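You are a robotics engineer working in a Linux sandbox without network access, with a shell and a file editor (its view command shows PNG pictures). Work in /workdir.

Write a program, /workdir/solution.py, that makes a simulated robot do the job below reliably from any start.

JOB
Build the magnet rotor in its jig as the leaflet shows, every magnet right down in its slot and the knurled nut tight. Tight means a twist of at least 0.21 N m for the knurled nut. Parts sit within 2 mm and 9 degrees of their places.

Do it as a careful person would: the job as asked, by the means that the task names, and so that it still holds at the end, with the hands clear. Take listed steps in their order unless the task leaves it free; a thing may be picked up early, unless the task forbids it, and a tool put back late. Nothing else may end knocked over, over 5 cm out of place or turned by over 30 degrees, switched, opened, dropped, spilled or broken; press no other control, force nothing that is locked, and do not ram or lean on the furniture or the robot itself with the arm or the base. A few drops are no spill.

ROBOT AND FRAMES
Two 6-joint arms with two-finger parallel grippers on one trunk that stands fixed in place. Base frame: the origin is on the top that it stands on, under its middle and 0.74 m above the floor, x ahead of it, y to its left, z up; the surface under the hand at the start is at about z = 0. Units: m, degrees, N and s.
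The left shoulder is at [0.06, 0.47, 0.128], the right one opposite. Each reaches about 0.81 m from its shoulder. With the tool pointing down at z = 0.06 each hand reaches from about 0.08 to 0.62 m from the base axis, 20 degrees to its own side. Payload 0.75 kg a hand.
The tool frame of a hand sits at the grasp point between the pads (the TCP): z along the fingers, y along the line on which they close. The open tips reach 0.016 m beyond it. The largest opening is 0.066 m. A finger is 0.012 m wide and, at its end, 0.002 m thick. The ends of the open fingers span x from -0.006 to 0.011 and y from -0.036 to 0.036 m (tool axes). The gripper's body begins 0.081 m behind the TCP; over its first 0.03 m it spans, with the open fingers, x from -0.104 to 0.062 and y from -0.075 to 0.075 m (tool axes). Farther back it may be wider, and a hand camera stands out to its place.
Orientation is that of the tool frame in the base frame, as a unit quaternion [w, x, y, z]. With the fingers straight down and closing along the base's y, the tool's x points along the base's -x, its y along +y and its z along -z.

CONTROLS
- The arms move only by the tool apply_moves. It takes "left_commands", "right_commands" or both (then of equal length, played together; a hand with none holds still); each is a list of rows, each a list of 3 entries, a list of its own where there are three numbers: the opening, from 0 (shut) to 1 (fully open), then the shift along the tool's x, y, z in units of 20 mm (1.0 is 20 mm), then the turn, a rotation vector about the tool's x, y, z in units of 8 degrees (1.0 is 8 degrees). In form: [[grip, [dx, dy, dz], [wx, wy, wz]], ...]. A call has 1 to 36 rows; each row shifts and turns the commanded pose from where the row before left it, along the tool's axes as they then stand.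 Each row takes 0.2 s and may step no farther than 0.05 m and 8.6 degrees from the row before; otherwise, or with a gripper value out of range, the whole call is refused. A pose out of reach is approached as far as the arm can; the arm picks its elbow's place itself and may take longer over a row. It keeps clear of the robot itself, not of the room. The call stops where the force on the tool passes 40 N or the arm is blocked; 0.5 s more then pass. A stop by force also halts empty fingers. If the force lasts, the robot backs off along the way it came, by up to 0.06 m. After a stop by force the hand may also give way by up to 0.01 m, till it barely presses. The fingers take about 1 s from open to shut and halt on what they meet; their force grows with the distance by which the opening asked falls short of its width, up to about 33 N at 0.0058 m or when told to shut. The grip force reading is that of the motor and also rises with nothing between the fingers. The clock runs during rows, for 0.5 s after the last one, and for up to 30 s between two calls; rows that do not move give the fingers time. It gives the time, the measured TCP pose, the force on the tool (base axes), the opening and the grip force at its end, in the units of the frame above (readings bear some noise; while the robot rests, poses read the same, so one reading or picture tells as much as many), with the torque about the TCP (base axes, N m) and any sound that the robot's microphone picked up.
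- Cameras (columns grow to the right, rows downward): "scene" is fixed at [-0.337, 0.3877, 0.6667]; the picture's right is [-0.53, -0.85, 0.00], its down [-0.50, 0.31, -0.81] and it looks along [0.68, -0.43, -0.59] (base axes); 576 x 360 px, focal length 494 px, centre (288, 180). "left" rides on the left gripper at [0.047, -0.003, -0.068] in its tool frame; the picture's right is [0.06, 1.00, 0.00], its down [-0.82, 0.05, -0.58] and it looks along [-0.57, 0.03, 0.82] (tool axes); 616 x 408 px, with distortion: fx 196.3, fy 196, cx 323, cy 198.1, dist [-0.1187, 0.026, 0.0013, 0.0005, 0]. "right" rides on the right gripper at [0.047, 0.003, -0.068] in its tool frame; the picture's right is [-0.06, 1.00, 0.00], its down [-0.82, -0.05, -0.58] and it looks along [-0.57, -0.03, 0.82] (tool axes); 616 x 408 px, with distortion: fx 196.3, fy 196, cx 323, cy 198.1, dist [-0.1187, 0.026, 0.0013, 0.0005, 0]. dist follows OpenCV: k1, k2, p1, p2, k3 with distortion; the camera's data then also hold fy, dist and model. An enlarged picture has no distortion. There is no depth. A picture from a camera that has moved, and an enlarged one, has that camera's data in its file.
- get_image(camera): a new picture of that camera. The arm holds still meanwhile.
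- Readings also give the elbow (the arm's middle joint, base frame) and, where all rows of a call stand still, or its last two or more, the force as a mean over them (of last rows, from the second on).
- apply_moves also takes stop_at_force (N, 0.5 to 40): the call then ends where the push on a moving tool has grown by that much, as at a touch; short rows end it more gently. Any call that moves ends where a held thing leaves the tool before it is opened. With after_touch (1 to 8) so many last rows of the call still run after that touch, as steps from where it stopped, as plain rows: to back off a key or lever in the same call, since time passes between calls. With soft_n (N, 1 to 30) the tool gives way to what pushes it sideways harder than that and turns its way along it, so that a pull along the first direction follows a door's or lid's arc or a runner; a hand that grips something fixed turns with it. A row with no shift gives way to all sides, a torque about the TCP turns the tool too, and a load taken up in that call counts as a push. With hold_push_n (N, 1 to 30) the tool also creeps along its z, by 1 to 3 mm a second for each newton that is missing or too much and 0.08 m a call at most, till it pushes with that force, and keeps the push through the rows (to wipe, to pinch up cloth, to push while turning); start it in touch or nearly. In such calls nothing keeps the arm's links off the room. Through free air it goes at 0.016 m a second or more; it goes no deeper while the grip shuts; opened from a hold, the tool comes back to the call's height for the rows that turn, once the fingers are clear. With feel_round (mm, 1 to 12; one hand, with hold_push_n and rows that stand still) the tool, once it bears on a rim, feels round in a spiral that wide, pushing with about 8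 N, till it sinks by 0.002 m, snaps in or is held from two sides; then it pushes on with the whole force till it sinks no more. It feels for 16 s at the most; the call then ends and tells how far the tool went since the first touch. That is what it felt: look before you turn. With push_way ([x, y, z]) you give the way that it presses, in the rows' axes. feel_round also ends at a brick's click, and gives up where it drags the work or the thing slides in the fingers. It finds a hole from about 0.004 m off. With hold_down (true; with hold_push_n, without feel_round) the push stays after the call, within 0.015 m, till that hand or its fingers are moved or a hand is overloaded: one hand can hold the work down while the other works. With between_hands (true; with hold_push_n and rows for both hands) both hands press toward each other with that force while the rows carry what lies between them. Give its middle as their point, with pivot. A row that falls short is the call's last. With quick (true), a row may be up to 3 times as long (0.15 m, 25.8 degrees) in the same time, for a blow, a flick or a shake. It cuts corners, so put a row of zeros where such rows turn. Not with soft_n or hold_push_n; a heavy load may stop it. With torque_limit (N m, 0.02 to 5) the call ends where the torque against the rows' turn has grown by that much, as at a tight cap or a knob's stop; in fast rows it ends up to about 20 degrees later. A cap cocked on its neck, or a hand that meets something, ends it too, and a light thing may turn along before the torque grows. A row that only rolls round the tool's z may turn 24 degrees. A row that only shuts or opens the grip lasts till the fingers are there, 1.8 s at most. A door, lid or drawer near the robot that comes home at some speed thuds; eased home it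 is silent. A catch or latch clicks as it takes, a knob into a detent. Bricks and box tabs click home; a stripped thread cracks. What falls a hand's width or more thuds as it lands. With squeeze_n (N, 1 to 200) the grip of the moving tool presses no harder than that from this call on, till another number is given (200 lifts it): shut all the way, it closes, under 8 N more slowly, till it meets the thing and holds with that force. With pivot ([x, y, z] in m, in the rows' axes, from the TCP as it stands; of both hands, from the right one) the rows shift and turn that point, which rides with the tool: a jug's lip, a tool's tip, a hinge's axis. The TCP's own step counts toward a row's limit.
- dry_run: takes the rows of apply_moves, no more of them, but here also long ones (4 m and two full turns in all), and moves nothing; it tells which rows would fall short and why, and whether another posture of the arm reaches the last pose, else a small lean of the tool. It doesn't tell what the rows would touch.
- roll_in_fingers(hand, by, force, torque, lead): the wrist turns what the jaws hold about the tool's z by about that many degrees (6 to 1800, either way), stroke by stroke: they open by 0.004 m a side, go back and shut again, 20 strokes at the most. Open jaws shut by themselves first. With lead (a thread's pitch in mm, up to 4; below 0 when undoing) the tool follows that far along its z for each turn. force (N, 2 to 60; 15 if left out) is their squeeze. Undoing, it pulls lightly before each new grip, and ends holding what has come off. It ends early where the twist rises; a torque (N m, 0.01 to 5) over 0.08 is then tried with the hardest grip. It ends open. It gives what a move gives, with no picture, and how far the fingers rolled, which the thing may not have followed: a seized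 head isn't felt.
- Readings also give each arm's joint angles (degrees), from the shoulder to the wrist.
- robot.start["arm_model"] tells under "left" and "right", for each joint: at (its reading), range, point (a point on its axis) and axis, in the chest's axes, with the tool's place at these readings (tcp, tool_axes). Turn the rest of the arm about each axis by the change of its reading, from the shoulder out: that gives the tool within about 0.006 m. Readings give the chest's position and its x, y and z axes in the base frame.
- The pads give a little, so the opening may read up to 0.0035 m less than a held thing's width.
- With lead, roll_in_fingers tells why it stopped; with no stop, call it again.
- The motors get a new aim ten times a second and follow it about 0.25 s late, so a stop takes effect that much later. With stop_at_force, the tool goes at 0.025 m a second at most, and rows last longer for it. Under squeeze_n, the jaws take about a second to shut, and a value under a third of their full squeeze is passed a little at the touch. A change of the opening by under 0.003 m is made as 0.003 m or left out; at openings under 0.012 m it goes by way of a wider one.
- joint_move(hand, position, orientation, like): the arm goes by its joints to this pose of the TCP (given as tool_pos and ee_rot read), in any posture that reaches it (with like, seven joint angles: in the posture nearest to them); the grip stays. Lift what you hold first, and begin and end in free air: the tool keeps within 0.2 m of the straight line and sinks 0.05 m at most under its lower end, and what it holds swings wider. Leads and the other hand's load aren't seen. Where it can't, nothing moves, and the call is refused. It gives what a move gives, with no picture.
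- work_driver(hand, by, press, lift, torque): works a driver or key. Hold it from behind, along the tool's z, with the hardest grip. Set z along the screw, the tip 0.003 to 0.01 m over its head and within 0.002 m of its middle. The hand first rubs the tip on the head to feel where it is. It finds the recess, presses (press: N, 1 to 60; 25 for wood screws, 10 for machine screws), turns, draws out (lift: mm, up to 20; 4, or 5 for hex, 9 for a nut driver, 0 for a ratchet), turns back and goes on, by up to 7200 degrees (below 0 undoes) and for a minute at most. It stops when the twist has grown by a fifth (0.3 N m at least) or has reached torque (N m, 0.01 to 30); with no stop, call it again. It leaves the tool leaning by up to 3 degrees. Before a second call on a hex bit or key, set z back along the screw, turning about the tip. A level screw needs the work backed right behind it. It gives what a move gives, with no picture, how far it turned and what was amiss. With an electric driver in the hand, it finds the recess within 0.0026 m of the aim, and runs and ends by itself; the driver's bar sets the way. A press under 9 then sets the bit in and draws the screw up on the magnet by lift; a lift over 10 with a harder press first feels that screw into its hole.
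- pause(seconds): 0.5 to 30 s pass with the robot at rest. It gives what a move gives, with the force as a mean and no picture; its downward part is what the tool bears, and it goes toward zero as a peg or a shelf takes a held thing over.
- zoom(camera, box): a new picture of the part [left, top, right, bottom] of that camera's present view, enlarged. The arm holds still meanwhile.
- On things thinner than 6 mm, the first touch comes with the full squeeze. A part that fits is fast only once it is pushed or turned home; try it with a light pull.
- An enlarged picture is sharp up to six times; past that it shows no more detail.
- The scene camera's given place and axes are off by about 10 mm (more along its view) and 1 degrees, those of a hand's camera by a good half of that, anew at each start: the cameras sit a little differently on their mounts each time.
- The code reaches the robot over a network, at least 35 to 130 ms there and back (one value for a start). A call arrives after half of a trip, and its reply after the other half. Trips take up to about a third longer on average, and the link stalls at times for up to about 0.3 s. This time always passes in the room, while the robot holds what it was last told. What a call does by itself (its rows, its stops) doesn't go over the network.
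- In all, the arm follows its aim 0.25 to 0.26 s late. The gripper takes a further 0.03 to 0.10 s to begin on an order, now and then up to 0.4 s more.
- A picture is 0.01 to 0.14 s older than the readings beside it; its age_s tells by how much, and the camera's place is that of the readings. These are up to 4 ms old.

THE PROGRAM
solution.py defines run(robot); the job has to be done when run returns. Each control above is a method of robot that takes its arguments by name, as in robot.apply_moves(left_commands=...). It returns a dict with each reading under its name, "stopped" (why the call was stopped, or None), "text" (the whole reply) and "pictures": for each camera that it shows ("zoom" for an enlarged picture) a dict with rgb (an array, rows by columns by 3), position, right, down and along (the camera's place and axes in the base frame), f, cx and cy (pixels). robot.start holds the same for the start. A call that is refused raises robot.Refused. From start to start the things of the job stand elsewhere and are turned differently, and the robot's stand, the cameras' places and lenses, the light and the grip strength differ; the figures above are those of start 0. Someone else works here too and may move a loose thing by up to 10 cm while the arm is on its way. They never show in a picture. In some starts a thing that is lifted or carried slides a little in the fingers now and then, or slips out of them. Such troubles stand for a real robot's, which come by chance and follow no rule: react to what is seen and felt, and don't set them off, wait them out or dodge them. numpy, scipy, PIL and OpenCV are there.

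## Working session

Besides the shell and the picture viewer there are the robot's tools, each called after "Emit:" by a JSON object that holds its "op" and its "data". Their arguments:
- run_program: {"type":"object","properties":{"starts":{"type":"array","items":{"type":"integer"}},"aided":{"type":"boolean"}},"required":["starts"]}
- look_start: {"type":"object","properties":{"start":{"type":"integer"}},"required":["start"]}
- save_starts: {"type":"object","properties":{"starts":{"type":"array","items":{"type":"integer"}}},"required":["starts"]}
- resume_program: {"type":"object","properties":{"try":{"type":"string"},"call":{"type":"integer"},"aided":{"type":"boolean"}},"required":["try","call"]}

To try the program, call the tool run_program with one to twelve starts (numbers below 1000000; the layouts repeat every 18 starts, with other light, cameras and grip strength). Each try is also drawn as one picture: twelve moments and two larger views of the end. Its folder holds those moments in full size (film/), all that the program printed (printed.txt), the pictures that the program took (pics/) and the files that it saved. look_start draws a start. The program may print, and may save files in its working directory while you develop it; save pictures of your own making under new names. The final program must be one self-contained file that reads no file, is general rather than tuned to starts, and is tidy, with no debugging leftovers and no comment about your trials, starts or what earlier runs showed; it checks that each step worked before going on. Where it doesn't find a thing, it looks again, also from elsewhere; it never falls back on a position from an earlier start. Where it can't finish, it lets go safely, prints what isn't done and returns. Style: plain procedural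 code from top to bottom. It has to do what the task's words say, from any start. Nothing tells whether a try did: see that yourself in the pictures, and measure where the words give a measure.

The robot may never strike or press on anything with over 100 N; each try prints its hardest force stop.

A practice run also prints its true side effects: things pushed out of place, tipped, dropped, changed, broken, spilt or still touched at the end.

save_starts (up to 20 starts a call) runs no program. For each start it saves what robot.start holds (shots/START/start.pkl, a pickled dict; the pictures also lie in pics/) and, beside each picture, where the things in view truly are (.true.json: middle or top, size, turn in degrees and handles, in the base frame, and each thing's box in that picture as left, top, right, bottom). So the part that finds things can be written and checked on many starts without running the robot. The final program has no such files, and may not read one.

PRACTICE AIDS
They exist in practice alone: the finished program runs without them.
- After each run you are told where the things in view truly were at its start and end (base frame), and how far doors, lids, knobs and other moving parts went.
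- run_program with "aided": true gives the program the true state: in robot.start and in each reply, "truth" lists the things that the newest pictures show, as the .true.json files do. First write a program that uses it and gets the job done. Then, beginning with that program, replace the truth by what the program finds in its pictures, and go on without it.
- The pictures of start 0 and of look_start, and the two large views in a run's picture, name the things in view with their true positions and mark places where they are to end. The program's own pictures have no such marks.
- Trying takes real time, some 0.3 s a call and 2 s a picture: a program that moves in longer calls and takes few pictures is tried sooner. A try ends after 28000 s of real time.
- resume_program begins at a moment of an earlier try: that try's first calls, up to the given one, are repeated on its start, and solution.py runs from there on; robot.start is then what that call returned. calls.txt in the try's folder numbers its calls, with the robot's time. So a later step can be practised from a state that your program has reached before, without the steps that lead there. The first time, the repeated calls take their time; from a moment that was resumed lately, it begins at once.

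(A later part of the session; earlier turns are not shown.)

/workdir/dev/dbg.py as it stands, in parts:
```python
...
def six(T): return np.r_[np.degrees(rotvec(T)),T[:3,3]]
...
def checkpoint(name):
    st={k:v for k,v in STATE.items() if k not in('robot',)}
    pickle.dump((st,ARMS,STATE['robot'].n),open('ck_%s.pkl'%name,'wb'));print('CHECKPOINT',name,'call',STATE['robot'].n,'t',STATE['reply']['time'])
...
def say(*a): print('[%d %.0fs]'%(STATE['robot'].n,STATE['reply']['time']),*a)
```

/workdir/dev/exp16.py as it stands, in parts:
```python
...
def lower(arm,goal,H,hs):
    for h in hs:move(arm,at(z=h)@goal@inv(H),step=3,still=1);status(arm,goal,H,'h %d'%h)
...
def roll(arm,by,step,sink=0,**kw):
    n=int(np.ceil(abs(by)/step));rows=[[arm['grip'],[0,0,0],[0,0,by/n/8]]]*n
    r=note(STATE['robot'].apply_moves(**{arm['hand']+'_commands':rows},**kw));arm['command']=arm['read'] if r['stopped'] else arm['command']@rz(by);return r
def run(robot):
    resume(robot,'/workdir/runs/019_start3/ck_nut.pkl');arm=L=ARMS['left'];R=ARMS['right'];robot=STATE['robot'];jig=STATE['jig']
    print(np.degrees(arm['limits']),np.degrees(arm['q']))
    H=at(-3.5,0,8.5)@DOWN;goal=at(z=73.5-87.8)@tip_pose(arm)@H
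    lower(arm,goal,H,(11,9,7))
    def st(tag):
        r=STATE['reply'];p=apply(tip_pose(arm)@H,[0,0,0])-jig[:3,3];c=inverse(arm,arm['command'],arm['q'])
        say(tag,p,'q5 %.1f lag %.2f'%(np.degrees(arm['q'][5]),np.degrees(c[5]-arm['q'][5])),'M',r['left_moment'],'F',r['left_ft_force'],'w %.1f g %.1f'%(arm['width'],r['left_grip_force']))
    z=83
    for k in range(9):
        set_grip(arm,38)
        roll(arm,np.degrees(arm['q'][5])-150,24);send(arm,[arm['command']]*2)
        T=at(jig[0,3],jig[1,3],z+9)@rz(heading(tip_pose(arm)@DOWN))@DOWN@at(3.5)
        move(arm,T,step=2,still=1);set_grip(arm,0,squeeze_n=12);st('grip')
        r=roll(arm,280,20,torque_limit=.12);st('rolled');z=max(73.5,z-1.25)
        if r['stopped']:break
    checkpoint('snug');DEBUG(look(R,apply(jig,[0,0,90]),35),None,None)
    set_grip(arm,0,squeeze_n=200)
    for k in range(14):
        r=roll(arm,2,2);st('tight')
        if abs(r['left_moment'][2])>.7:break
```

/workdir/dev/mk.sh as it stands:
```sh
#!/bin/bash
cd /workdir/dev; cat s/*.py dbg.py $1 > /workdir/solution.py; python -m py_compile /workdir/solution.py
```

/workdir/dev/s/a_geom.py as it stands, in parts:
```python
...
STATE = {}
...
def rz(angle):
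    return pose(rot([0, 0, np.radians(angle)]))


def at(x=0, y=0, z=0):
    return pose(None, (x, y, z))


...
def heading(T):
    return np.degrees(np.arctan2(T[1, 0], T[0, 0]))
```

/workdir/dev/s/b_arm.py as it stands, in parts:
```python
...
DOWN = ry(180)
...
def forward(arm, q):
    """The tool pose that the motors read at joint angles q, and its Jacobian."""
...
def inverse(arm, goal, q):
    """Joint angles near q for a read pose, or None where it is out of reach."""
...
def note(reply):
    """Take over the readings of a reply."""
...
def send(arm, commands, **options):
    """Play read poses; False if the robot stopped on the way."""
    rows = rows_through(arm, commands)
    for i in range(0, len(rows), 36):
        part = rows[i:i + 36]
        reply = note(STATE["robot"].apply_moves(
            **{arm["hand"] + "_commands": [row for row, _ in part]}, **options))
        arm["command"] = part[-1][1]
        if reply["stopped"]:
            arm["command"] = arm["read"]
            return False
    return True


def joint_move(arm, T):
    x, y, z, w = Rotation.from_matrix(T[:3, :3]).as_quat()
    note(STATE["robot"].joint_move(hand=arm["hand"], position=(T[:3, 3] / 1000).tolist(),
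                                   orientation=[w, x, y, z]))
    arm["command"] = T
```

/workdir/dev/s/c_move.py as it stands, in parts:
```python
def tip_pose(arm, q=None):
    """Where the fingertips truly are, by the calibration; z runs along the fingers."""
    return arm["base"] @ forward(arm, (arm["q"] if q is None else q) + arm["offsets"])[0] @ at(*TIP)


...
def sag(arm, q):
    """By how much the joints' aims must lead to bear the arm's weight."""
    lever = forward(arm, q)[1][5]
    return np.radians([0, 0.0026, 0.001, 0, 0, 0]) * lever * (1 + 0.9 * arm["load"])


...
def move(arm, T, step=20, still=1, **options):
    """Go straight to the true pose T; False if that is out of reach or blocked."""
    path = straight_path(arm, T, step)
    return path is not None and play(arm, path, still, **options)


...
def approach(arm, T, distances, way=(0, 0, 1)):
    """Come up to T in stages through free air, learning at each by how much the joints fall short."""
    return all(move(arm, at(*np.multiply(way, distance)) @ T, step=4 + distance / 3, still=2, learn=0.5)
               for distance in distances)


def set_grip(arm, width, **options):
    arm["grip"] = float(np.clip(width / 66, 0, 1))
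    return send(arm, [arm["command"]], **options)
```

Emit:
{"op": "resume_program", "data": {"try": "019_start3", "call": 214}}

```text
start 3: the program ran to its end; ended at 459 s after 73 calls; force stops 0; side effects: pm nut is still touched; picture: runs/021_start3/film.png
truly, at the start (base frame, m): rotor shaft middle [0.422, 0.081, 0.042], turned 126.0 degrees; brass end plate middle [0.35, 0.359, 0.018], turned -90.0 degrees; brass end plate middle [0.35, 0.271, 0.018], turned -90.0 degrees; slotted rotor core middle [0.069, 0.273, 0.015], turned 5.0 degrees; wide magnet middle [0.343, -0.059, 0.019], turned -90.0 degrees; wide magnet middle [0.343, -0.103, 0.019], turned -90.0 degrees; wide magnet middle [0.343, -0.147, 0.019], turned -90.0 degrees; wide magnet middle [0.343, -0.191, 0.019], turned -90.0 degrees; narrow magnet middle [0.283, -0.059, 0.019], turned -90.0 degrees; narrow magnet middle [0.283, -0.103, 0.019], turned -90.0 degrees; narrow magnet middle [0.283, -0.147, 0.019], turned -90.0 degrees; narrow magnet middle [0.283, -0.191, 0.019], turned -90.0 degrees; knurled nut middle [0.228, 0.188, 0.008], turned -144.0 degrees; leaflet middle [0.607, 0.118, 0.133], turned -92.0 degrees
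truly, at the end (base frame, m): rotor shaft middle [0.286, 0.1, 0.05], turned 91.0 degrees; brass end plate middle [0.286, 0.099, 0.072], turned -89.0 degrees; brass end plate middle [0.285, 0.1, 0.038], turned -90.0 degrees; slotted rotor core middle [0.286, 0.1, 0.055], turned -90.0 degrees; wide magnet middle [0.343, -0.059, 0.019], turned -90.0 degrees; wide magnet middle [0.343, -0.103, 0.019], turned -90.0 degrees; wide magnet middle [0.343, -0.147, 0.019], turned -90.0 degrees; wide magnet middle [0.343, -0.191, 0.019], turned -90.0 degrees; narrow magnet middle [0.283, -0.059, 0.019], turned -90.0 degrees; narrow magnet middle [0.283, -0.103, 0.019], turned -90.0 degrees; narrow magnet middle [0.283, -0.147, 0.019], turned -90.0 degrees; narrow magnet middle [0.283, -0.191, 0.019], turned -90.0 degrees; knurled nut middle [0.286, 0.099, 0.082], turned -145.0 degrees; leaflet middle [0.607, 0.118, 0.133], turned -92.0 degrees
0.03, 0.03] F [0.7, 0.7, -1.7] w 29.1 g 9.8
[259 425s] rolled [  0.81  -0.56  76.28] q5 -128.8 lag -0.76 M [0.2, 0.15, 0.1] F [2.5, -2.2, -0.7] w 29.1 g 10.3
[264 432s] grip [  0.04   0.77  72.70] q5 148.9 lag 0.05 M [0.22, 0.08, 0.0] F [0.5, -0.6, 6.1] w 28.8 g 9.3
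[265 436s] rolled [ -0.50   1.19  72.17] q5 -130.4 lag -0.59 M [-0.16, -0.15, 0.04] F [-1.7, 3.7, -1.0] w 29.1 g 9.9
[270 444s] grip [  0.02   0.11  73.86] q5 149.6 lag 0.29 M [-0.06, 0.03, 0.03] F [0.9, -1.1, -0.5] w 29.1 g 9.3
  [call 271 apply_moves stopped: stopped in row 6 (left hand): the torque grew by the amount asked; the commanded pose is now the measured one]
[271 446s] rolled [-11.00  -0.30  74.33] q5 56.9 lag -0.02 M [-0.03, -0.08, -0.11] F [-1.7, 2.2, -0.5] w 22.4 g 7.9
CHECKPOINT snug call 271 t 446.2
[274 448s] tight [-14.16  -0.27  74.52] q5 56.6 lag -1.76 M [-0.17, 0.1, 0.21] F [-5.6, 4.1, 6.9] w 16.8 g 31.9
  [call 275 apply_moves stopped: stopped in row 1 (left hand): the held thing left the tool; the commanded pose is now the measured one]
[275 449s] tight [-18.25  -2.27  74.93] q5 53.6 lag 0.01 M [0.0, 0.05, -0.04] F [1.3, -2.2, 2.1] w 0.0 g 22.1
[276 450s] tight [-18.36  -2.17  74.93] q5 51.9 lag -0.28 M [0.06, -0.05, 0.04] F [-0.7, -1.8, 3.3] w 0.0 g 22.2
[277 451s] tight [-18.54  -2.18  74.82] q5 49.8 lag -0.21 M [0.01, -0.04, 0.0] F [0.2, -1.3, 2.9] w 0.0 g 22.0
[278 452s] tight [-18.81  -2.09  74.83] q5 47.9 lag -0.25 M [0.04, -0.04, 0.03] F [0.0, -2.3, 3.0] w 0.0 g 21.7
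[279 452s] tight [-18.69  -1.99  74.83] q5 45.8 lag -0.21 M [-0.01, -0.07, 0.02] F [-2.2, -0.3, 2.6] w 0.0 g 21.8
[280 453s] tight [-18.71  -1.87  74.84] q5 43.8 lag -0.17 M [-0.08, -0.15, 0.04] F [-2.1, 1.9, 0.2] w 0.0 g 22.4
[281 454s] tight [-18.83  -1.66  74.84] q5 41.7 lag -0.12 M [-0.12, -0.1, 0.0] F [-3.4, 1.4, 0.3] w 0.0 g 22.0
[282 455s] tight [-18.84  -1.56  74.84] q5 39.5 lag 0.09 M [-0.1, -0.13, 0.0] F [-2.6, 1.6, 0.5] w 0.0 g 22.2
[283 456s] tight [-18.92  -1.42  74.86] q5 37.9 lag -0.31 M [-0.12, -0.06, 0.01] F [-3.2, 2.6, -0.3] w 0.0 g 21.8
[284 456s] tight [-18.94  -1.44  74.97] q5 35.8 lag -0.20 M [-0.08, -0.09, 0.01] F [-1.7, -0.2, 0.2] w 0.0 g 21.9
[285 457s] tight [-18.95  -1.44  74.77] q5 33.8 lag -0.19 M [-0.11, -0.06, 0.03] F [-2.8, 3.5, -0.6] w 0.0 g 22.0
[286 458s] tight [-18.97  -1.42  74.88] q5 31.8 lag -0.17 M [-0.09, -0.07, 0.0] F [-3.1, 3.9, -1.3] w 0.0 g 22.3
[287 459s] tight [-18.94  -1.40  74.89] q5 29.8 lag -0.19 M [-0.11, -0.1, 0.02] F [-2.6, 3.7, -0.6] w 0.0 g 22.7
```

```bash
cd /workdir/runs; head -24 021_start3/printed.txt | cut -c1-150
```

```text
[[-175.00 175.00]
 [-104.00  70.00]
 [  2.00 178.00]
 [-175.00 175.00]
 [-105.00 126.00]
 [-175.00 175.00]] [ 59.46  16.08  91.25   1.29  69.07 -121.48]
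[215 342s] h 11 [  0.18   0.09  -0.00   0.21   0.14  10.55] F [ -0.60   1.50   0.80] w 28.6 g 31.9
[216 343s] h 9 [  0.10   0.13  -0.01  -0.12   0.01   9.86] F [  0.70   0.70   6.40] w 28.6 g 32.2
[217 344s] h 7 [  0.21   0.13  -0.10  -0.29   0.37   9.74] F [  1.00  -1.00  12.70] w 28.6 g 31.9
[222 351s] grip [ -0.32   0.87  82.90] q5 150.6 lag 0.10 M [0.01, 0.06, 0.03] F [1.4, -1.1, -1.0] w 29.1 g 9.3
[223 355s] rolled [ -0.31  -0.45  84.13] q5 -128.6 lag -0.61 M [0.05, -0.05, 0.03] F [1.8, -4.3, -0.5] w 29.1 g 9.8
[228 362s] grip [  0.16  -0.48  81.99] q5 149.1 lag 0.10 M [0.06, 0.17, 0.03] F [0.9, -0.5, 4.0] w 29.1 g 9.8
[229 366s] rolled [  0.37   0.38  80.85] q5 -130.8 lag 0.00 M [0.24, 0.04, 0.03] F [-0.4, -1.3, 3.9] w 29.1 g 9.5
[234 374s] grip [  0.11  -0.31  80.54] q5 150.3 lag -0.04 M [0.07, 0.15, 0.01] F [3.4, -4.8, -0.3] w 29.1 g 9.9
[235 377s] rolled [  0.45  -0.47  80.81] q5 -129.0 lag -0.69 M [0.14, 0.0, 0.04] F [2.2, -4.5, 0.0] w 29.1 g 9.8
[240 385s] grip [ -0.31   1.08  79.43] q5 149.2 lag -0.05 M [-0.21, -0.04, 0.04] F [-1.6, 2.9, 2.9] w 28.8 g 10.0
[241 388s] rolled [ -0.61   1.05  78.64] q5 -130.1 lag -0.66 M [-0.15, -0.1, 0.07] F [-1.6, 0.9, 1.0] w 28.8 g 9.3
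[246 396s] grip [  0.02  -0.52  78.03] q5 149.7 lag 0.31 M [-0.03, 0.03, 0.0] F [0.0, 0.0, -1.6] w 29.1 g 9.5
[247 400s] rolled [  0.47  -0.80  78.52] q5 -129.7 lag -0.26 M [0.13, 0.15, 0.09] F [3.9, -3.4, -0.6] w 28.8 g 9.8
[252 408s] grip [ -0.29   1.68  76.06] q5 149.0 lag 0.17 M [-0.21, -0.16, 0.03] F [-0.6, 2.9, 1.5] w 29.1 g 9.8
[253 414s] rolled [ -0.49   1.02  75.37] q5 -130.8 lag 0.06 M [0.15, -0.01, 0.04] F [0.6, -1.4, 3.4] w 29.1 g 9.6
[258 421s] grip [ -0.06  -0.77  75.29] q5 150.3 lag 0.07 M [-0.11, 0.03, 0.03] F [0.7, 0.7, -1.7] w 29.1 g 9.8
[259 425s] rolled [  0.81  -0.56  76.28] q5 -128.8 lag -0.76 M [0.2, 0.15, 0.1] F [2.5, -2.2, -0.7] w 29.1 g 10.3
[264 432s] grip [  0.04   0.77  72.70] q5 148.9 lag 0.05 M [0.22, 0.08, 0.0] F [0.5, -0.6, 6.1] w 28.8 g 9.3
```

```bash
cd /workdir/dev; python - <<'EOF'
s=open('exp16.py').read()
s=s.replace("r=roll(arm,280,20,torque_limit=.12)","r=roll(arm,280,20,torque_limit=.15) if k<6 else roll(arm,180,5,torque_limit=.15)")
s=s.replace("st('grip')","st('grip') if k>5 else 0").replace("st('rolled')","st('rolled') if k>5 else 0").replace("    print(np.degrees(arm['limits']),np.degrees(arm['q']))\n","")
i=s.index("    set_grip(arm,0,squeeze_n=200)\n    for k in range(14)")
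s=s[:i]+'''    set_grip(arm,38);T=at(jig[0,3],jig[1,3],83)@rz(heading(tip_pose(arm)@DOWN))@DOWN@at(3.5);move(arm,T,step=2,still=1)
    set_grip(arm,0,squeeze_n=200);st('full')
    for k in range(22):
        r=roll(arm,1,1);st('tight')
        if abs(r['left_moment'][2])>1.2:break
'''
open('exp16.py','w').write(s)
EOF
./mk.sh exp16.py
```

```text
(no output)
```

Emit:
{"op": "resume_program", "data": {"try": "019_start3", "call": 214}}

```text
start 3: the program ran to its end; ended at 479 s after 83 calls; force stops 0; side effects: pm nut is still touched; picture: runs/022_start3/film.png
truly, at the start (base frame, m): rotor shaft middle [0.422, 0.081, 0.042], turned 126.0 degrees; brass end plate middle [0.35, 0.359, 0.018], turned -90.0 degrees; brass end plate middle [0.35, 0.271, 0.018], turned -90.0 degrees; slotted rotor core middle [0.069, 0.273, 0.015], turned 5.0 degrees; wide magnet middle [0.343, -0.059, 0.019], turned -90.0 degrees; wide magnet middle [0.343, -0.103, 0.019], turned -90.0 degrees; wide magnet middle [0.343, -0.147, 0.019], turned -90.0 degrees; wide magnet middle [0.343, -0.191, 0.019], turned -90.0 degrees; narrow magnet middle [0.283, -0.059, 0.019], turned -90.0 degrees; narrow magnet middle [0.283, -0.103, 0.019], turned -90.0 degrees; narrow magnet middle [0.283, -0.147, 0.019], turned -90.0 degrees; narrow magnet middle [0.283, -0.191, 0.019], turned -90.0 degrees; knurled nut middle [0.228, 0.188, 0.008], turned -144.0 degrees; leaflet middle [0.607, 0.118, 0.133], turned -92.0 degrees
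truly, at the end (base frame, m): rotor shaft middle [0.285, 0.1, 0.05], turned 88.0 degrees; brass end plate middle [0.285, 0.1, 0.072], turned -92.0 degrees; brass end plate middle [0.285, 0.1, 0.038], turned -93.0 degrees; slotted rotor core middle [0.285, 0.1, 0.055], turned -93.0 degrees; wide magnet middle [0.343, -0.059, 0.019], turned -90.0 degrees; wide magnet middle [0.343, -0.103, 0.019], turned -90.0 degrees; wide magnet middle [0.343, -0.147, 0.019], turned -90.0 degrees; wide magnet middle [0.343, -0.191, 0.019], turned -90.0 degrees; narrow magnet middle [0.283, -0.059, 0.019], turned -90.0 degrees; narrow magnet middle [0.283, -0.103, 0.019], turned -90.0 degrees; narrow magnet middle [0.283, -0.147, 0.019], turned -90.0 degrees; narrow magnet middle [0.283, -0.191, 0.019], turned -90.0 degrees; knurled nut middle [0.285, 0.101, 0.083], turned 144.0 degrees; leaflet middle [0.607, 0.118, 0.133], turned -92.0 degrees
-0.13   0.24  74.34] q5 -30.7 lag -0.34 M [-0.31, -0.2, 0.05] F [-1.4, 3.3, -1.9] w 28.3 g 32.1
[277 463s] tight [ -0.05   0.01  74.34] q5 -31.9 lag -0.08 M [0.27, 0.03, 0.03] F [2.2, -5.0, 1.3] w 28.3 g 32.1
[278 464s] tight [ -0.06   0.40  74.34] q5 -32.7 lag -0.30 M [-0.3, -0.25, 0.1] F [-1.7, 3.4, -1.3] w 28.3 g 32.1
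[279 465s] tight [ -0.09   0.47  74.36] q5 -33.7 lag -0.29 M [-0.12, 0.08, 0.08] F [0.8, -1.9, -0.1] w 28.3 g 31.8
[280 465s] tight [  0.01   0.64  74.46] q5 -35.2 lag 0.16 M [0.03, -0.18, 0.06] F [0.3, -1.1, -0.6] w 28.3 g 32.0
[281 466s] tight [ -0.15   0.49  74.37] q5 -35.4 lag -0.62 M [-0.11, 0.05, 0.08] F [1.0, -1.9, -0.6] w 28.3 g 32.1
[282 467s] tight [ -0.07   0.55  74.46] q5 -37.0 lag -0.04 M [-0.12, -0.25, 0.03] F [-0.7, 0.4, 0.0] w 28.3 g 32.4
[283 468s] tight [  0.06   0.55  74.46] q5 -37.6 lag -0.43 M [0.2, 0.06, 0.01] F [1.8, -3.1, 0.5] w 28.3 g 32.1
[284 469s] tight [ -0.13   0.49  74.37] q5 -38.6 lag -0.37 M [-0.19, -0.2, 0.02] F [-1.1, 0.7, -0.6] w 28.3 g 32.2
[285 469s] tight [ -0.05   0.55  74.36] q5 -40.0 lag -0.00 M [-0.16, -0.31, 0.02] F [-1.8, 2.6, -1.5] w 28.3 g 31.6
[286 470s] tight [  0.06   0.44  74.35] q5 -40.6 lag -0.37 M [0.21, 0.09, 0.05] F [1.1, -2.1, -1.0] w 28.3 g 31.2
[287 471s] tight [ -0.05   0.76  74.37] q5 -42.0 lag -0.02 M [-0.33, -0.31, 0.08] F [-2.7, 5.4, -2.9] w 28.3 g 31.6
[288 472s] tight [  0.05   0.55  74.46] q5 -42.6 lag -0.37 M [0.21, 0.08, 0.0] F [1.9, -3.6, -0.3] w 28.3 g 31.9
[289 473s] tight [ -0.01   0.33  74.35] q5 -43.8 lag -0.21 M [0.22, 0.11, 0.05] F [1.8, -2.3, -0.5] w 28.3 g 32.0
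[290 473s] tight [  0.01   0.42  74.34] q5 -44.8 lag -0.20 M [-0.32, -0.26, 0.08] F [-0.2, 1.8, -2.2] w 28.3 g 32.0
[291 474s] tight [ -0.10   0.49  74.46] q5 -45.6 lag -0.34 M [-0.16, -0.01, 0.08] F [-1.0, 1.6, -1.1] w 28.3 g 32.6
[292 475s] tight [  0.06   0.54  74.46] q5 -47.0 lag -0.04 M [0.01, -0.15, -0.03] F [0.6, -1.8, -0.3] w 28.3 g 32.1
[293 476s] tight [ -0.12  -0.11  74.31] q5 -47.6 lag -0.42 M [-0.05, -0.1, 0.03] F [3.4, -5.1, -0.5] w 28.3 g 32.9
[294 477s] tight [ -0.14   0.23  74.34] q5 -49.0 lag 0.03 M [-0.37, -0.28, 0.1] F [-1.7, 2.4, -1.3] w 28.3 g 31.8
[295 478s] tight [ -0.02   0.38  74.44] q5 -50.1 lag 0.14 M [0.08, -0.21, -0.01] F [0.9, -2.1, 0.1] w 28.3 g 32.2
[296 478s] tight [ -0.22   0.26  74.36] q5 -50.5 lag -0.51 M [0.0, 0.1, 0.04] F [2.3, -3.3, -0.7] w 28.3 g 31.8
[297 479s] tight [  0.02   0.41  74.44] q5 -52.0 lag 0.01 M [-0.13, -0.27, 0.06] F [0.0, -0.3, -0.1] w 28.3 g 31.8
```

```bash
cd /workdir/runs; head -16 022_start3/printed.txt | cut -c1-130
```

```text
[215 342s] h 11 [  0.18   0.09  -0.00   0.21   0.14  10.55] F [ -0.60   1.50   0.80] w 28.6 g 31.9
[216 343s] h 9 [  0.10   0.13  -0.01  -0.12   0.01   9.86] F [  0.70   0.70   6.40] w 28.6 g 32.2
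[217 344s] h 7 [  0.21   0.13  -0.10  -0.29   0.37   9.74] F [  1.00  -1.00  12.80] w 28.6 g 31.9
[258 419s] grip [  0.09  -0.03  76.01] q5 149.5 lag 0.18 M [-0.18, -0.09, 0.01] F [-3.7, 5.5, -0.4] w 28.8 g 9.9
[259 426s] rolled [ -0.11  -0.33  76.02] q5 -30.1 lag -0.18 M [0.02, 0.09, 0.08] F [-1.8, 1.6, 0.4] w 28.8 g 9.9
[264 434s] grip [ -0.00   0.41  73.80] q5 149.5 lag 0.02 M [0.13, 0.02, 0.03] F [1.7, -1.8, 1.8] w 28.8 g 9.4
[265 444s] rolled [  0.06   0.50  73.34] q5 -30.3 lag -0.15 M [-0.15, -0.11, 0.08] F [-0.3, 2.2, 0.9] w 28.8 g 9.7
[270 450s] grip [ -0.09   0.10  74.43] q5 150.2 lag 0.00 M [0.02, 0.14, -0.02] F [-0.4, 1.9, -0.4] w 28.8 g 9.6
[271 458s] rolled [ -0.07   0.21  74.25] q5 -29.5 lag -0.27 M [-0.03, -0.06, 0.02] F [-0.1, 1.5, 0.2] w 28.8 g 10.2
CHECKPOINT snug call 271 t 458.1
[275 461s] full [ -0.10  -0.32  74.31] q5 -29.9 lag -0.12 M [0.02, -0.06, 0.01] F [1.0, -0.5, 0.7] w 28.3 g 31.7
[276 462s] tight [ -0.13   0.24  74.34] q5 -30.7 lag -0.34 M [-0.31, -0.2, 0.05] F [-1.4, 3.3, -1.9] w 28.3 g 32.1
[277 463s] tight [ -0.05   0.01  74.34] q5 -31.9 lag -0.08 M [0.27, 0.03, 0.03] F [2.2, -5.0, 1.3] w 28.3 g 32.1
[278 464s] tight [ -0.06   0.40  74.34] q5 -32.7 lag -0.30 M [-0.3, -0.25, 0.1] F [-1.7, 3.4, -1.3] w 28.3 g 32.1
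[279 465s] tight [ -0.09   0.47  74.36] q5 -33.7 lag -0.29 M [-0.12, 0.08, 0.08] F [0.8, -1.9, -0.1] w 28.3 g 31.8
[280 465s] tight [  0.01   0.64  74.46] q5 -35.2 lag 0.16 M [0.03, -0.18, 0.06] F [0.3, -1.1, -0.6] w 28.3 g 32.0
```

```bash
cd /workdir/dev; python - <<'EOF'
s=open('exp16.py').read()
s=s.replace("019_start3/ck_nut.pkl","022_start3/ck_snug.pkl").replace("    lower(arm,goal,H,(11,9,7))\n","").replace("z=83\n    for k in range(9):","z=73.8\n    for k in range(6,9):").replace("roll(arm,180,5,","roll(arm,180,5,").replace("range(22)","range(14)").replace("r=roll(arm,1,1)","r=roll(arm,1.5,1.5)")
open('exp16.py','w').write(s)
EOF
./mk.sh exp16.py
```

```text
(no output)
```

Emit:
{"op": "resume_program", "data": {"try": "022_start3", "call": 271}}

```text
start 3: the program ran to its end; ended at 502 s after 30 calls; force stops 0; side effects: none; picture: runs/023_start3/film.png
truly, at the start (base frame, m): rotor shaft middle [0.422, 0.081, 0.042], turned 126.0 degrees; brass end plate middle [0.35, 0.359, 0.018], turned -90.0 degrees; brass end plate middle [0.35, 0.271, 0.018], turned -90.0 degrees; slotted rotor core middle [0.069, 0.273, 0.015], turned 5.0 degrees; wide magnet middle [0.343, -0.059, 0.019], turned -90.0 degrees; wide magnet middle [0.343, -0.103, 0.019], turned -90.0 degrees; wide magnet middle [0.343, -0.147, 0.019], turned -90.0 degrees; wide magnet middle [0.343, -0.191, 0.019], turned -90.0 degrees; narrow magnet middle [0.283, -0.059, 0.019], turned -90.0 degrees; narrow magnet middle [0.283, -0.103, 0.019], turned -90.0 degrees; narrow magnet middle [0.283, -0.147, 0.019], turned -90.0 degrees; narrow magnet middle [0.283, -0.191, 0.019], turned -90.0 degrees; knurled nut middle [0.228, 0.188, 0.008], turned -144.0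 degrees; leaflet middle [0.607, 0.118, 0.133], turned -92.0 degrees
truly, at the end (base frame, m): rotor shaft middle [0.285, 0.1, 0.05], turned 90.0 degrees; brass end plate middle [0.285, 0.1, 0.072], turned -91.0 degrees; brass end plate middle [0.285, 0.1, 0.038], turned -91.0 degrees; slotted rotor core middle [0.285, 0.1, 0.055], turned -91.0 degrees; wide magnet middle [0.343, -0.059, 0.019], turned -90.0 degrees; wide magnet middle [0.343, -0.103, 0.019], turned -90.0 degrees; wide magnet middle [0.343, -0.147, 0.019], turned -90.0 degrees; wide magnet middle [0.343, -0.191, 0.019], turned -90.0 degrees; narrow magnet middle [0.283, -0.059, 0.019], turned -90.0 degrees; narrow magnet middle [0.283, -0.103, 0.019], turned -90.0 degrees; narrow magnet middle [0.283, -0.147, 0.019], turned -90.0 degrees; narrow magnet middle [0.283, -0.191, 0.019], turned -90.0 degrees; knurled nut middle [0.285, 0.1, 0.082], turned -68.0 degrees; leaflet middle [0.607, 0.118, 0.133], turned -92.0 degrees
[276 465s] grip [ -0.22   0.40  73.01] q5 149.8 lag -0.03 M [-0.22, -0.08, -0.01] F [0.4, 0.4, 0.8] w 28.8 g 9.5
[277 473s] rolled [ -0.72   1.26  72.72] q5 -30.0 lag -0.23 M [0.07, 0.05, 0.08] F [2.6, -2.9, 0.3] w 28.8 g 9.8
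[282 479s] grip [ -0.04   0.31  74.35] q5 149.6 lag 0.01 M [-0.2, -0.07, 0.02] F [-4.0, 7.9, -0.3] w 28.8 g 9.8
  [call 283 apply_moves stopped: stopped in row 22 (left hand): the torque grew by the amount asked; the commanded pose is now the measured one]
[283 487s] rolled [ -8.77   1.49  73.61] q5 43.5 lag -0.02 M [-0.13, -0.08, -0.01] F [-2.0, 1.0, 1.2] w 24.6 g 9.1
CHECKPOINT snug call 283 t 486.6
[287 491s] full [  3.66  -0.58  84.10] q5 43.2 lag -0.02 M [0.12, 0.07, -0.01] F [4.0, -5.6, -0.3] w 0.0 g 25.3
[288 492s] tight [  3.20  -1.70  83.86] q5 42.1 lag -0.46 M [0.0, -0.02, 0.02] F [3.4, -5.4, 0.2] w 0.0 g 24.9
[289 492s] tight [  3.28  -1.61  84.06] q5 40.6 lag -0.44 M [-0.09, -0.08, 0.02] F [0.3, -1.2, -2.4] w 0.0 g 24.8
[290 493s] tight [  3.27  -1.74  84.25] q5 39.1 lag -0.43 M [-0.08, -0.11, 0.04] F [0.1, -1.5, -2.7] w 0.0 g 25.2
[291 494s] tight [  3.48  -1.66  84.34] q5 37.5 lag -0.35 M [0.11, 0.01, 0.02] F [2.5, -4.9, 0.2] w 0.0 g 25.4
[292 495s] tight [  3.27  -1.76  84.54] q5 36.2 lag -0.51 M [0.11, 0.07, -0.02] F [2.6, -4.7, 0.0] w 0.0 g 25.4
[293 496s] tight [  3.19  -1.65  84.54] q5 34.4 lag -0.24 M [0.18, 0.01, 0.02] F [3.6, -6.7, 0.2] w 0.0 g 24.8
[294 496s] tight [  3.18  -1.63  84.54] q5 33.1 lag -0.44 M [0.13, 0.02, 0.02] F [2.7, -4.8, -0.6] w 0.0 g 25.7
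[295 497s] tight [  3.06  -1.54  84.64] q5 31.6 lag -0.46 M [0.11, 0.0, -0.01] F [3.2, -4.7, 0.5] w 0.0 g 25.1
[296 498s] tight [  3.07  -1.56  84.63] q5 29.9 lag -0.29 M [0.07, 0.0, 0.01] F [0.7, -2.2, -0.9] w 0.0 g 24.2
[297 499s] tight [  3.10  -1.55  84.73] q5 28.4 lag -0.23 M [0.07, -0.04, 0.0] F [1.2, -2.5, -1.0] w 0.0 g 25.6
[298 500s] tight [  3.08  -1.56  84.92] q5 27.0 lag -0.36 M [0.13, 0.03, 0.0] F [2.7, -4.8, -0.9] w 0.0 g 25.1
[299 500s] tight [  3.09  -1.58  84.92] q5 25.6 lag -0.48 M [0.06, -0.05, -0.01] F [1.4, -3.1, -1.0] w 0.0 g 25.0
[300 501s] tight [  3.12  -1.56  85.02] q5 24.1 lag -0.42 M [0.12, 0.03, 0.04] F [3.5, -4.9, -0.1] w 0.0 g 24.9
[301 502s] tight [  3.40  -1.69  85.31] q5 22.7 lag -0.52 M [0.11, 0.03, -0.01] F [3.1, -4.2, -0.4] w 0.0 g 24.9
```

```bash
cd /workdir/dev; python - <<'EOF'
s=open('exp16.py').read()
i=s.index("    z=73.8")
s=s[:i]+'''    def turn(by,step,**kw):
        n=int(np.ceil(abs(by)/step));P=arm['command']@at(2.5);return send(arm,[P@rz(by*(i+1)/n)@at(-2.5) for i in range(n)],**kw)
    for k in range(3):
        set_grip(arm,38);roll(arm,np.degrees(arm['q'][5])-150,24);send(arm,[arm['command']]*2)
        move(arm,at(jig[0,3],jig[1,3],79)@rz(heading(tip_pose(arm)@DOWN))@DOWN@at(1),step=2,still=1);set_grip(arm,0,squeeze_n=200);st('grip')
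        ok=turn(215,6 if k==0 else 2,torque_limit=.15);st('turned')
        if not ok:break
    checkpoint('snug')
    for k in range(12):
        turn(1.5,1.5);st('tight')
        if abs(STATE['reply']['left_moment'][2])>.9:break
    set_grip(arm,45);st('open');move(arm,at(z=50)@tip_pose(arm));T=at(z=-15)@tip_pose(arm)
    for i in range(2):
        move(arm,at(z=20)@T);move(arm,T);say(six(inv(T)@tip_pose(arm)),six(inv(arm['read'])@arm['command']))
    joint_move(arm,arm['command'])
    for i in range(2):
        move(arm,at(z=20)@T);move(arm,T);say(six(inv(T)@tip_pose(arm)),six(inv(arm['read'])@arm['command']))
'''
open('exp16.py','w').write(s)
EOF
./mk.sh exp16.py
```

```text
(no output)
```

Emit:
{"op": "resume_program", "data": {"try": "022_start3", "call": 271}}

```text
start 3: the program ran to its end; ended at 505 s after 35 calls; force stops 0; side effects: none; picture: runs/024_start3/film.png
truly, at the start (base frame, m): rotor shaft middle [0.422, 0.081, 0.042], turned 126.0 degrees; brass end plate middle [0.35, 0.359, 0.018], turned -90.0 degrees; brass end plate middle [0.35, 0.271, 0.018], turned -90.0 degrees; slotted rotor core middle [0.069, 0.273, 0.015], turned 5.0 degrees; wide magnet middle [0.343, -0.059, 0.019], turned -90.0 degrees; wide magnet middle [0.343, -0.103, 0.019], turned -90.0 degrees; wide magnet middle [0.343, -0.147, 0.019], turned -90.0 degrees; wide magnet middle [0.343, -0.191, 0.019], turned -90.0 degrees; narrow magnet middle [0.283, -0.059, 0.019], turned -90.0 degrees; narrow magnet middle [0.283, -0.103, 0.019], turned -90.0 degrees; narrow magnet middle [0.283, -0.147, 0.019], turned -90.0 degrees; narrow magnet middle [0.283, -0.191, 0.019], turned -90.0 degrees; knurled nut middle [0.228, 0.188, 0.008],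 turned -144.0 degrees; leaflet middle [0.607, 0.118, 0.133], turned -92.0 degrees
truly, at the end (base frame, m): rotor shaft middle [0.285, 0.1, 0.05], turned 88.0 degrees; brass end plate middle [0.285, 0.1, 0.072], turned -94.0 degrees; brass end plate middle [0.285, 0.1, 0.038], turned -94.0 degrees; slotted rotor core middle [0.285, 0.1, 0.055], turned -94.0 degrees; wide magnet middle [0.343, -0.059, 0.019], turned -90.0 degrees; wide magnet middle [0.343, -0.103, 0.019], turned -90.0 degrees; wide magnet middle [0.343, -0.147, 0.019], turned -90.0 degrees; wide magnet middle [0.343, -0.191, 0.019], turned -90.0 degrees; narrow magnet middle [0.283, -0.059, 0.019], turned -90.0 degrees; narrow magnet middle [0.283, -0.103, 0.019], turned -90.0 degrees; narrow magnet middle [0.283, -0.147, 0.019], turned -90.0 degrees; narrow magnet middle [0.283, -0.191, 0.019], turned -90.0 degrees; knurled nut middle [0.285, 0.1, 0.082], turned -76.0 degrees; leaflet middle [0.607, 0.118, 0.133], turned -92.0 degrees
 0.15   1.98  69.59] q5 149.1 lag -0.05 M [-0.03, 0.04, 0.07] F [4.8, -8.6, 0.0] w 28.3 g 31.7
[277 473s] turned [ -1.02  -0.28  70.42] q5 -65.3 lag -0.11 M [0.13, 0.01, 0.03] F [0.5, -3.6, 0.2] w 28.3 g 32.7
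[282 479s] grip [ -0.33   2.95  69.14] q5 149.1 lag 0.23 M [-0.23, -0.13, 0.05] F [2.2, -4.2, -1.6] w 28.3 g 32.3
  [call 283 apply_moves stopped: stopped in row 15 (left hand): the torque grew by the amount asked; the commanded pose is now the measured one]
[283 484s] turned [  1.07   3.33  68.89] q5 122.0 lag -0.04 M [0.13, 0.13, 0.06] F [-0.3, -0.7, -0.1] w 28.3 g 31.8
CHECKPOINT snug call 283 t 483.6
[284 484s] tight [  1.06   3.23  68.89] q5 121.6 lag -1.20 M [0.22, 0.05, 0.22] F [-0.5, -1.0, 0.4] w 28.3 g 31.4
[285 485s] tight [  1.17   3.33  68.89] q5 120.2 lag -1.36 M [-0.22, -0.09, 0.31] F [-1.1, 4.1, -0.2] w 28.3 g 31.8
[286 486s] tight [  1.56   3.42  68.89] q5 118.3 lag -0.95 M [0.15, -0.02, 0.24] F [0.5, -0.9, 0.5] w 28.3 g 31.8
[287 487s] tight [  1.58   3.52  69.18] q5 117.5 lag -1.58 M [-0.13, -0.06, 0.32] F [-2.9, 3.7, -0.2] w 28.3 g 31.9
[288 488s] tight [  1.82   3.64  69.19] q5 115.8 lag -1.38 M [-0.23, -0.12, 0.3] F [-2.5, 3.7, 0.3] w 28.3 g 32.3
[289 488s] tight [  1.67   3.17  69.17] q5 114.0 lag -1.08 M [0.22, 0.03, 0.21] F [-0.4, -1.3, 1.1] w 28.3 g 31.9
[290 489s] tight [  1.77   3.31  69.18] q5 112.6 lag -1.16 M [-0.23, -0.04, 0.28] F [-1.7, 4.3, -0.4] w 28.6 g 32.1
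[291 490s] tight [  1.91   3.53  69.28] q5 111.3 lag -1.37 M [-0.2, -0.05, 0.31] F [-2.5, 5.0, 0.3] w 28.6 g 31.9
[292 491s] tight [  2.16   3.61  69.18] q5 109.8 lag -1.40 M [0.19, 0.02, 0.24] F [-0.5, 0.6, -0.2] w 28.6 g 31.9
[293 492s] tight [  2.27   3.71  69.18] q5 108.6 lag -1.76 M [-0.24, -0.03, 0.29] F [-1.1, 3.4, 0.6] w 28.6 g 32.0
[294 492s] tight [  2.51   3.73  69.18] q5 107.0 lag -1.64 M [-0.17, -0.01, 0.35] F [-1.3, 2.2, -0.3] w 28.6 g 31.7
[295 493s] tight [  2.60   3.49  69.17] q5 105.2 lag -1.34 M [0.2, 0.04, 0.33] F [0.5, -0.2, 1.2] w 28.6 g 31.6
[296 494s] open [  2.61   3.38  69.15] q5 104.4 lag -0.50 M [0.14, 0.07, -0.01] F [1.2, -3.0, 1.2] w 44.5 g 0.1
[299 498s] [  1.37   0.40   0.03   0.37  -1.93 -10.07] [ -0.95  -0.13  -0.05  -0.26   1.76   8.48]
[301 500s] [  1.26   0.44   0.04   0.71  -1.26  -9.50] [ -0.91  -0.40  -0.08  -0.82   0.97   7.95]
[304 503s] [  0.11   0.16   0.05   0.64  -0.84  -1.55] [  0.35  -0.08  -0.16  -0.87   0.03  -0.14]
[306 505s] [  0.05   0.02  -0.09  -0.24  -0.60  -2.08] [  0.30   0.03  -0.09  -0.12  -0.20   0.36]
```

```bash
cd /workdir/dev
sed -i 's/            arm\["command"\] = arm\["read"\]/            arm["command"], arm["halted"] = forward(arm, arm["q"] + sag(arm, arm["q"]))[0], True/; s/    arm\["command"\] = T$/    arm["command"], arm["halted"] = T, False/' s/b_arm.py; python - <<'EOF'
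s=open('exp16.py').read().replace("022_start3","024_start3")
i=s.index("    for k in range(3):")
s=s[:i]+'''    arm['command']=forward(arm,arm['q']+sag(arm,arm['q']))[0]
    def m():
        note(robot.pause(seconds=.6));r=STATE['reply'];c=inverse(arm,arm['command'],arm['q']);return '%.2f/%.1f'%(r['left_moment'][2],np.degrees(c[5]-arm['q'][5]))
    set_grip(arm,42);move(arm,at(z=30)@tip_pose(arm));joint_move(arm,arm['command'])
    o=[]
    for k in range(5):turn(6,1);o.append(m())
    print('free',o)
    for z in(77,80.5,83,86):
        roll(arm,np.degrees(arm['q'][5])-100,24);T=at(jig[0,3],jig[1,3],z)@rz(heading(tip_pose(arm)@DOWN))@DOWN@at(1)
        move(arm,at(z=20)@T);approach(arm,T,(10,4,0));set_grip(arm,0,squeeze_n=200);o=[]
        for k in range(4):turn(3,1);o.append(m())
        o+=['|',m(),m()]
        turn(8,4);o+=['|',m()];st('z%d'%z);print(o);set_grip(arm,42)
'''
open('exp16.py','w').write(s)
EOF
./mk.sh exp16.py
```

```text
(no output)
```

Emit:
{"op": "resume_program", "data": {"try": "024_start3", "call": 283}}

```text
start 3: the program ran to its end; ended at 590 s after 89 calls; force stops 0; side effects: none; picture: runs/025_start3/film.png
truly, at the start (base frame, m): rotor shaft middle [0.422, 0.081, 0.042], turned 126.0 degrees; brass end plate middle [0.35, 0.359, 0.018], turned -90.0 degrees; brass end plate middle [0.35, 0.271, 0.018], turned -90.0 degrees; slotted rotor core middle [0.069, 0.273, 0.015], turned 5.0 degrees; wide magnet middle [0.343, -0.059, 0.019], turned -90.0 degrees; wide magnet middle [0.343, -0.103, 0.019], turned -90.0 degrees; wide magnet middle [0.343, -0.147, 0.019], turned -90.0 degrees; wide magnet middle [0.343, -0.191, 0.019], turned -90.0 degrees; narrow magnet middle [0.283, -0.059, 0.019],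 turned -90.0 degrees; narrow magnet middle [0.283, -0.103, 0.019], turned -90.0 degrees; narrow magnet middle [0.283, -0.147, 0.019], turned -90.0 degrees; narrow magnet middle [0.283, -0.191, 0.019], turned -90.0 degrees; knurled nut middle [0.228, 0.188, 0.008], turned -144.0 degrees; leaflet middle [0.607, 0.118, 0.133], turned -92.0 degrees
truly, at the end (base frame, m): rotor shaft middle [0.285, 0.1, 0.05], turned 88.0 degrees; brass end plate middle [0.285, 0.1, 0.072], turned -95.0 degrees; brass end plate middle [0.285, 0.1, 0.038], turned -95.0 degrees; slotted rotor core middle [0.285, 0.1, 0.055], turned -96.0 degrees; wide magnet middle [0.343, -0.059, 0.019], turned -90.0 degrees; wide magnet middle [0.343, -0.103, 0.019], turned -90.0 degrees; wide magnet middle [0.343, -0.147, 0.019], turned -90.0 degrees; wide magnet middle [0.343, -0.191, 0.019], turned -90.0 degrees; narrow magnet middle [0.283, -0.059, 0.019], turned -90.0 degrees; narrow magnet middle [0.283, -0.103, 0.019], turned -90.0 degrees; narrow magnet middle [0.283, -0.147, 0.019], turned -90.0 degrees; narrow magnet middle [0.283, -0.191, 0.019], turned -90.0 degrees; knurled nut middle [0.285, 0.1, 0.082], turned -78.0 degrees; leaflet middle [0.607, 0.118, 0.133], turned -92.0 degrees
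free ['0.05/-0.3', '0.04/0.1', '0.02/-0.1', '0.04/-0.5', '0.03/-0.6']
[314 522s] z77 [  2.67   1.54  67.33] q5 80.5 lag -1.31 M [-0.07, -0.02, 0.22] F [-1.9, 3.0, 2.5] w 28.6 g 32.1
['0.20/-0.9', '0.22/-1.2', '0.22/-0.9', '0.24/-1.3', '|', '0.25/-1.2', '0.22/-1.1', '|', '0.22/-1.3']
[333 544s] z80 [  2.46   1.09  71.41] q5 80.2 lag -0.93 M [0.16, 0.16, 0.22] F [-0.3, -0.6, 7.5] w 28.6 g 32.6
['0.20/-0.9', '0.15/-0.6', '0.25/-1.1', '0.21/-1.2', '|', '0.20/-1.0', '0.19/-1.0', '|', '0.22/-0.9']
[352 567s] z83 [  3.06   1.48  73.34] q5 80.4 lag -0.87 M [0.04, 0.03, 0.18] F [0.7, 0.2, 5.7] w 28.6 g 32.4
['0.18/-1.2', '0.20/-1.0', '0.20/-0.8', '0.28/-1.1', '|', '0.24/-1.0', '0.24/-1.0', '|', '0.18/-0.9']
[371 589s] z86 [  2.72   1.83  76.51] q5 80.1 lag -1.02 M [0.08, 0.06, 0.23] F [0.2, 0.1, 4.8] w 28.3 g 32.0
['0.15/-0.9', '0.17/-0.9', '0.19/-1.0', '0.23/-1.3', '|', '0.22/-1.2', '0.24/-1.2', '|', '0.23/-1.0']
```

```bash
cd /workdir/dev; python - <<'EOF'
s=open('exp16.py').read()
i=s.index("    def m():")
s=s[:i]+'''    def m():
        r=STATE['reply'];return '%.2f/%.1f'%(r['left_moment'][2],arm['width'])
    set_grip(arm,42);move(arm,at(z=30)@tip_pose(arm));joint_move(arm,arm['command'])
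    for z,q5,x,by,step in((79,140,1,4,1),(79,40,1,12,6),(81,0,3.5,4,2)):
        roll(arm,np.degrees(arm['q'][5])-q5,24);T=at(jig[0,3],jig[1,3],z)@rz(heading(tip_pose(arm)@DOWN))@DOWN@at(x)
        move(arm,at(z=20)@T);approach(arm,T,(10,4,0));set_grip(arm,0,squeeze_n=200);o=[]
        for k in range(14 if by<10 else 5):
            (turn(by,step) if x<3 else roll(arm,by,step));o.append(m())
            if arm['width']<27.5:break
        st('z%d'%z);print(*o);set_grip(arm,42)
    T=at(jig[0,3],jig[1,3],z)@rz(heading(tip_pose(arm)@DOWN))@DOWN@at(3.5)
    move(arm,at(z=20)@T);approach(arm,T,(10,4,0))
    r=note(robot.roll_in_fingers(hand='left',by=60,force=33,torque=.4,lead=1.5));print([l for l in r['text'].split('\\n') if not l.startswith(('left','right','chest'))]);st('rif')
'''
open('exp16.py','w').write(s)
EOF
./mk.sh exp16.py
```

```text
(no output)
```

Emit:
{"op": "resume_program", "data": {"try": "024_start3", "call": 283}}

```text
start 3: the program ran to its end; ended at 559 s after 58 calls; force stops 0; side effects: none; picture: runs/026_start3/film.png
truly, at the start (base frame, m): rotor shaft middle [0.422, 0.081, 0.042], turned 126.0 degrees; brass end plate middle [0.35, 0.359, 0.018], turned -90.0 degrees; brass end plate middle [0.35, 0.271, 0.018], turned -90.0 degrees; slotted rotor core middle [0.069, 0.273, 0.015], turned 5.0 degrees; wide magnet middle [0.343, -0.059, 0.019], turned -90.0 degrees; wide magnet middle [0.343, -0.103, 0.019], turned -90.0 degrees; wide magnet middle [0.343, -0.147, 0.019], turned -90.0 degrees; wide magnet middle [0.343, -0.191, 0.019], turned -90.0 degrees; narrow magnet middle [0.283, -0.059, 0.019], turned -90.0 degrees; narrow magnet middle [0.283, -0.103, 0.019], turned -90.0 degrees; narrow magnet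 middle [0.283, -0.147, 0.019], turned -90.0 degrees; narrow magnet middle [0.283, -0.191, 0.019], turned -90.0 degrees; knurled nut middle [0.228, 0.188, 0.008], turned -144.0 degrees; leaflet middle [0.607, 0.118, 0.133], turned -92.0 degrees
truly, at the end (base frame, m): rotor shaft middle [0.285, 0.1, 0.05], turned 88.0 degrees; brass end plate middle [0.285, 0.1, 0.072], turned -96.0 degrees; brass end plate middle [0.285, 0.1, 0.038], turned -95.0 degrees; slotted rotor core middle [0.285, 0.1, 0.055], turned -96.0 degrees; wide magnet middle [0.343, -0.059, 0.019], turned -90.0 degrees; wide magnet middle [0.343, -0.103, 0.019], turned -90.0 degrees; wide magnet middle [0.343, -0.147, 0.019], turned -90.0 degrees; wide magnet middle [0.343, -0.191, 0.019], turned -90.0 degrees; narrow magnet middle [0.283, -0.059, 0.019], turned -90.0 degrees; narrow magnet middle [0.283, -0.103, 0.019], turned -90.0 degrees; narrow magnet middle [0.283, -0.147, 0.019], turned -90.0 degrees; narrow magnet middle [0.283, -0.191, 0.019], turned -90.0 degrees; knurled nut middle [0.285, 0.1, 0.082], turned -81.0 degrees; leaflet middle [0.607, 0.118, 0.133], turned -92.0 degrees
[306 513s] z79 [  3.22   2.34  68.75] q5 84.7 lag -1.05 M [-0.07, -0.17, 0.25] F [-0.5, 3.9, 0.0] w 28.3 g 31.9
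0.29/28.6 0.29/28.6 0.23/28.6 0.23/28.6 0.26/28.6 0.26/28.3 0.30/28.3 0.29/28.6 0.35/28.6 0.26/28.6 0.18/28.6 0.19/28.6 0.22/28.6 0.25/28.3
[318 526s] z79 [  0.24  -1.19  69.20] q5 -18.0 lag -1.52 M [0.12, 0.09, 0.33] F [-1.0, 2.0, 3.0] w 28.6 g 31.5
0.24/28.6 0.27/28.6 0.22/28.6 0.24/28.3 0.33/28.6
[335 545s] z81 [  1.65   4.91  71.23] q5 -39.4 lag -1.49 M [0.37, 0.18, 0.34] F [0.8, 1.6, 13.0] w 27.4 g 31.6
0.31/28.3 0.24/28.3 0.27/28.3 0.34/28.6 0.41/28.6 0.28/28.3 0.36/28.3 0.37/28.3 0.22/27.7 0.34/27.4
['time: 559.2', 'fingers rolled: 60.0', 'strokes: 1']
[341 559s] rif [  1.88   0.86  70.53] q5 -100.7 lag 60.17 M [0.0, -0.04, 0.0] F [-0.4, 1.2, 2.3] w 44.2 g 0.1
```

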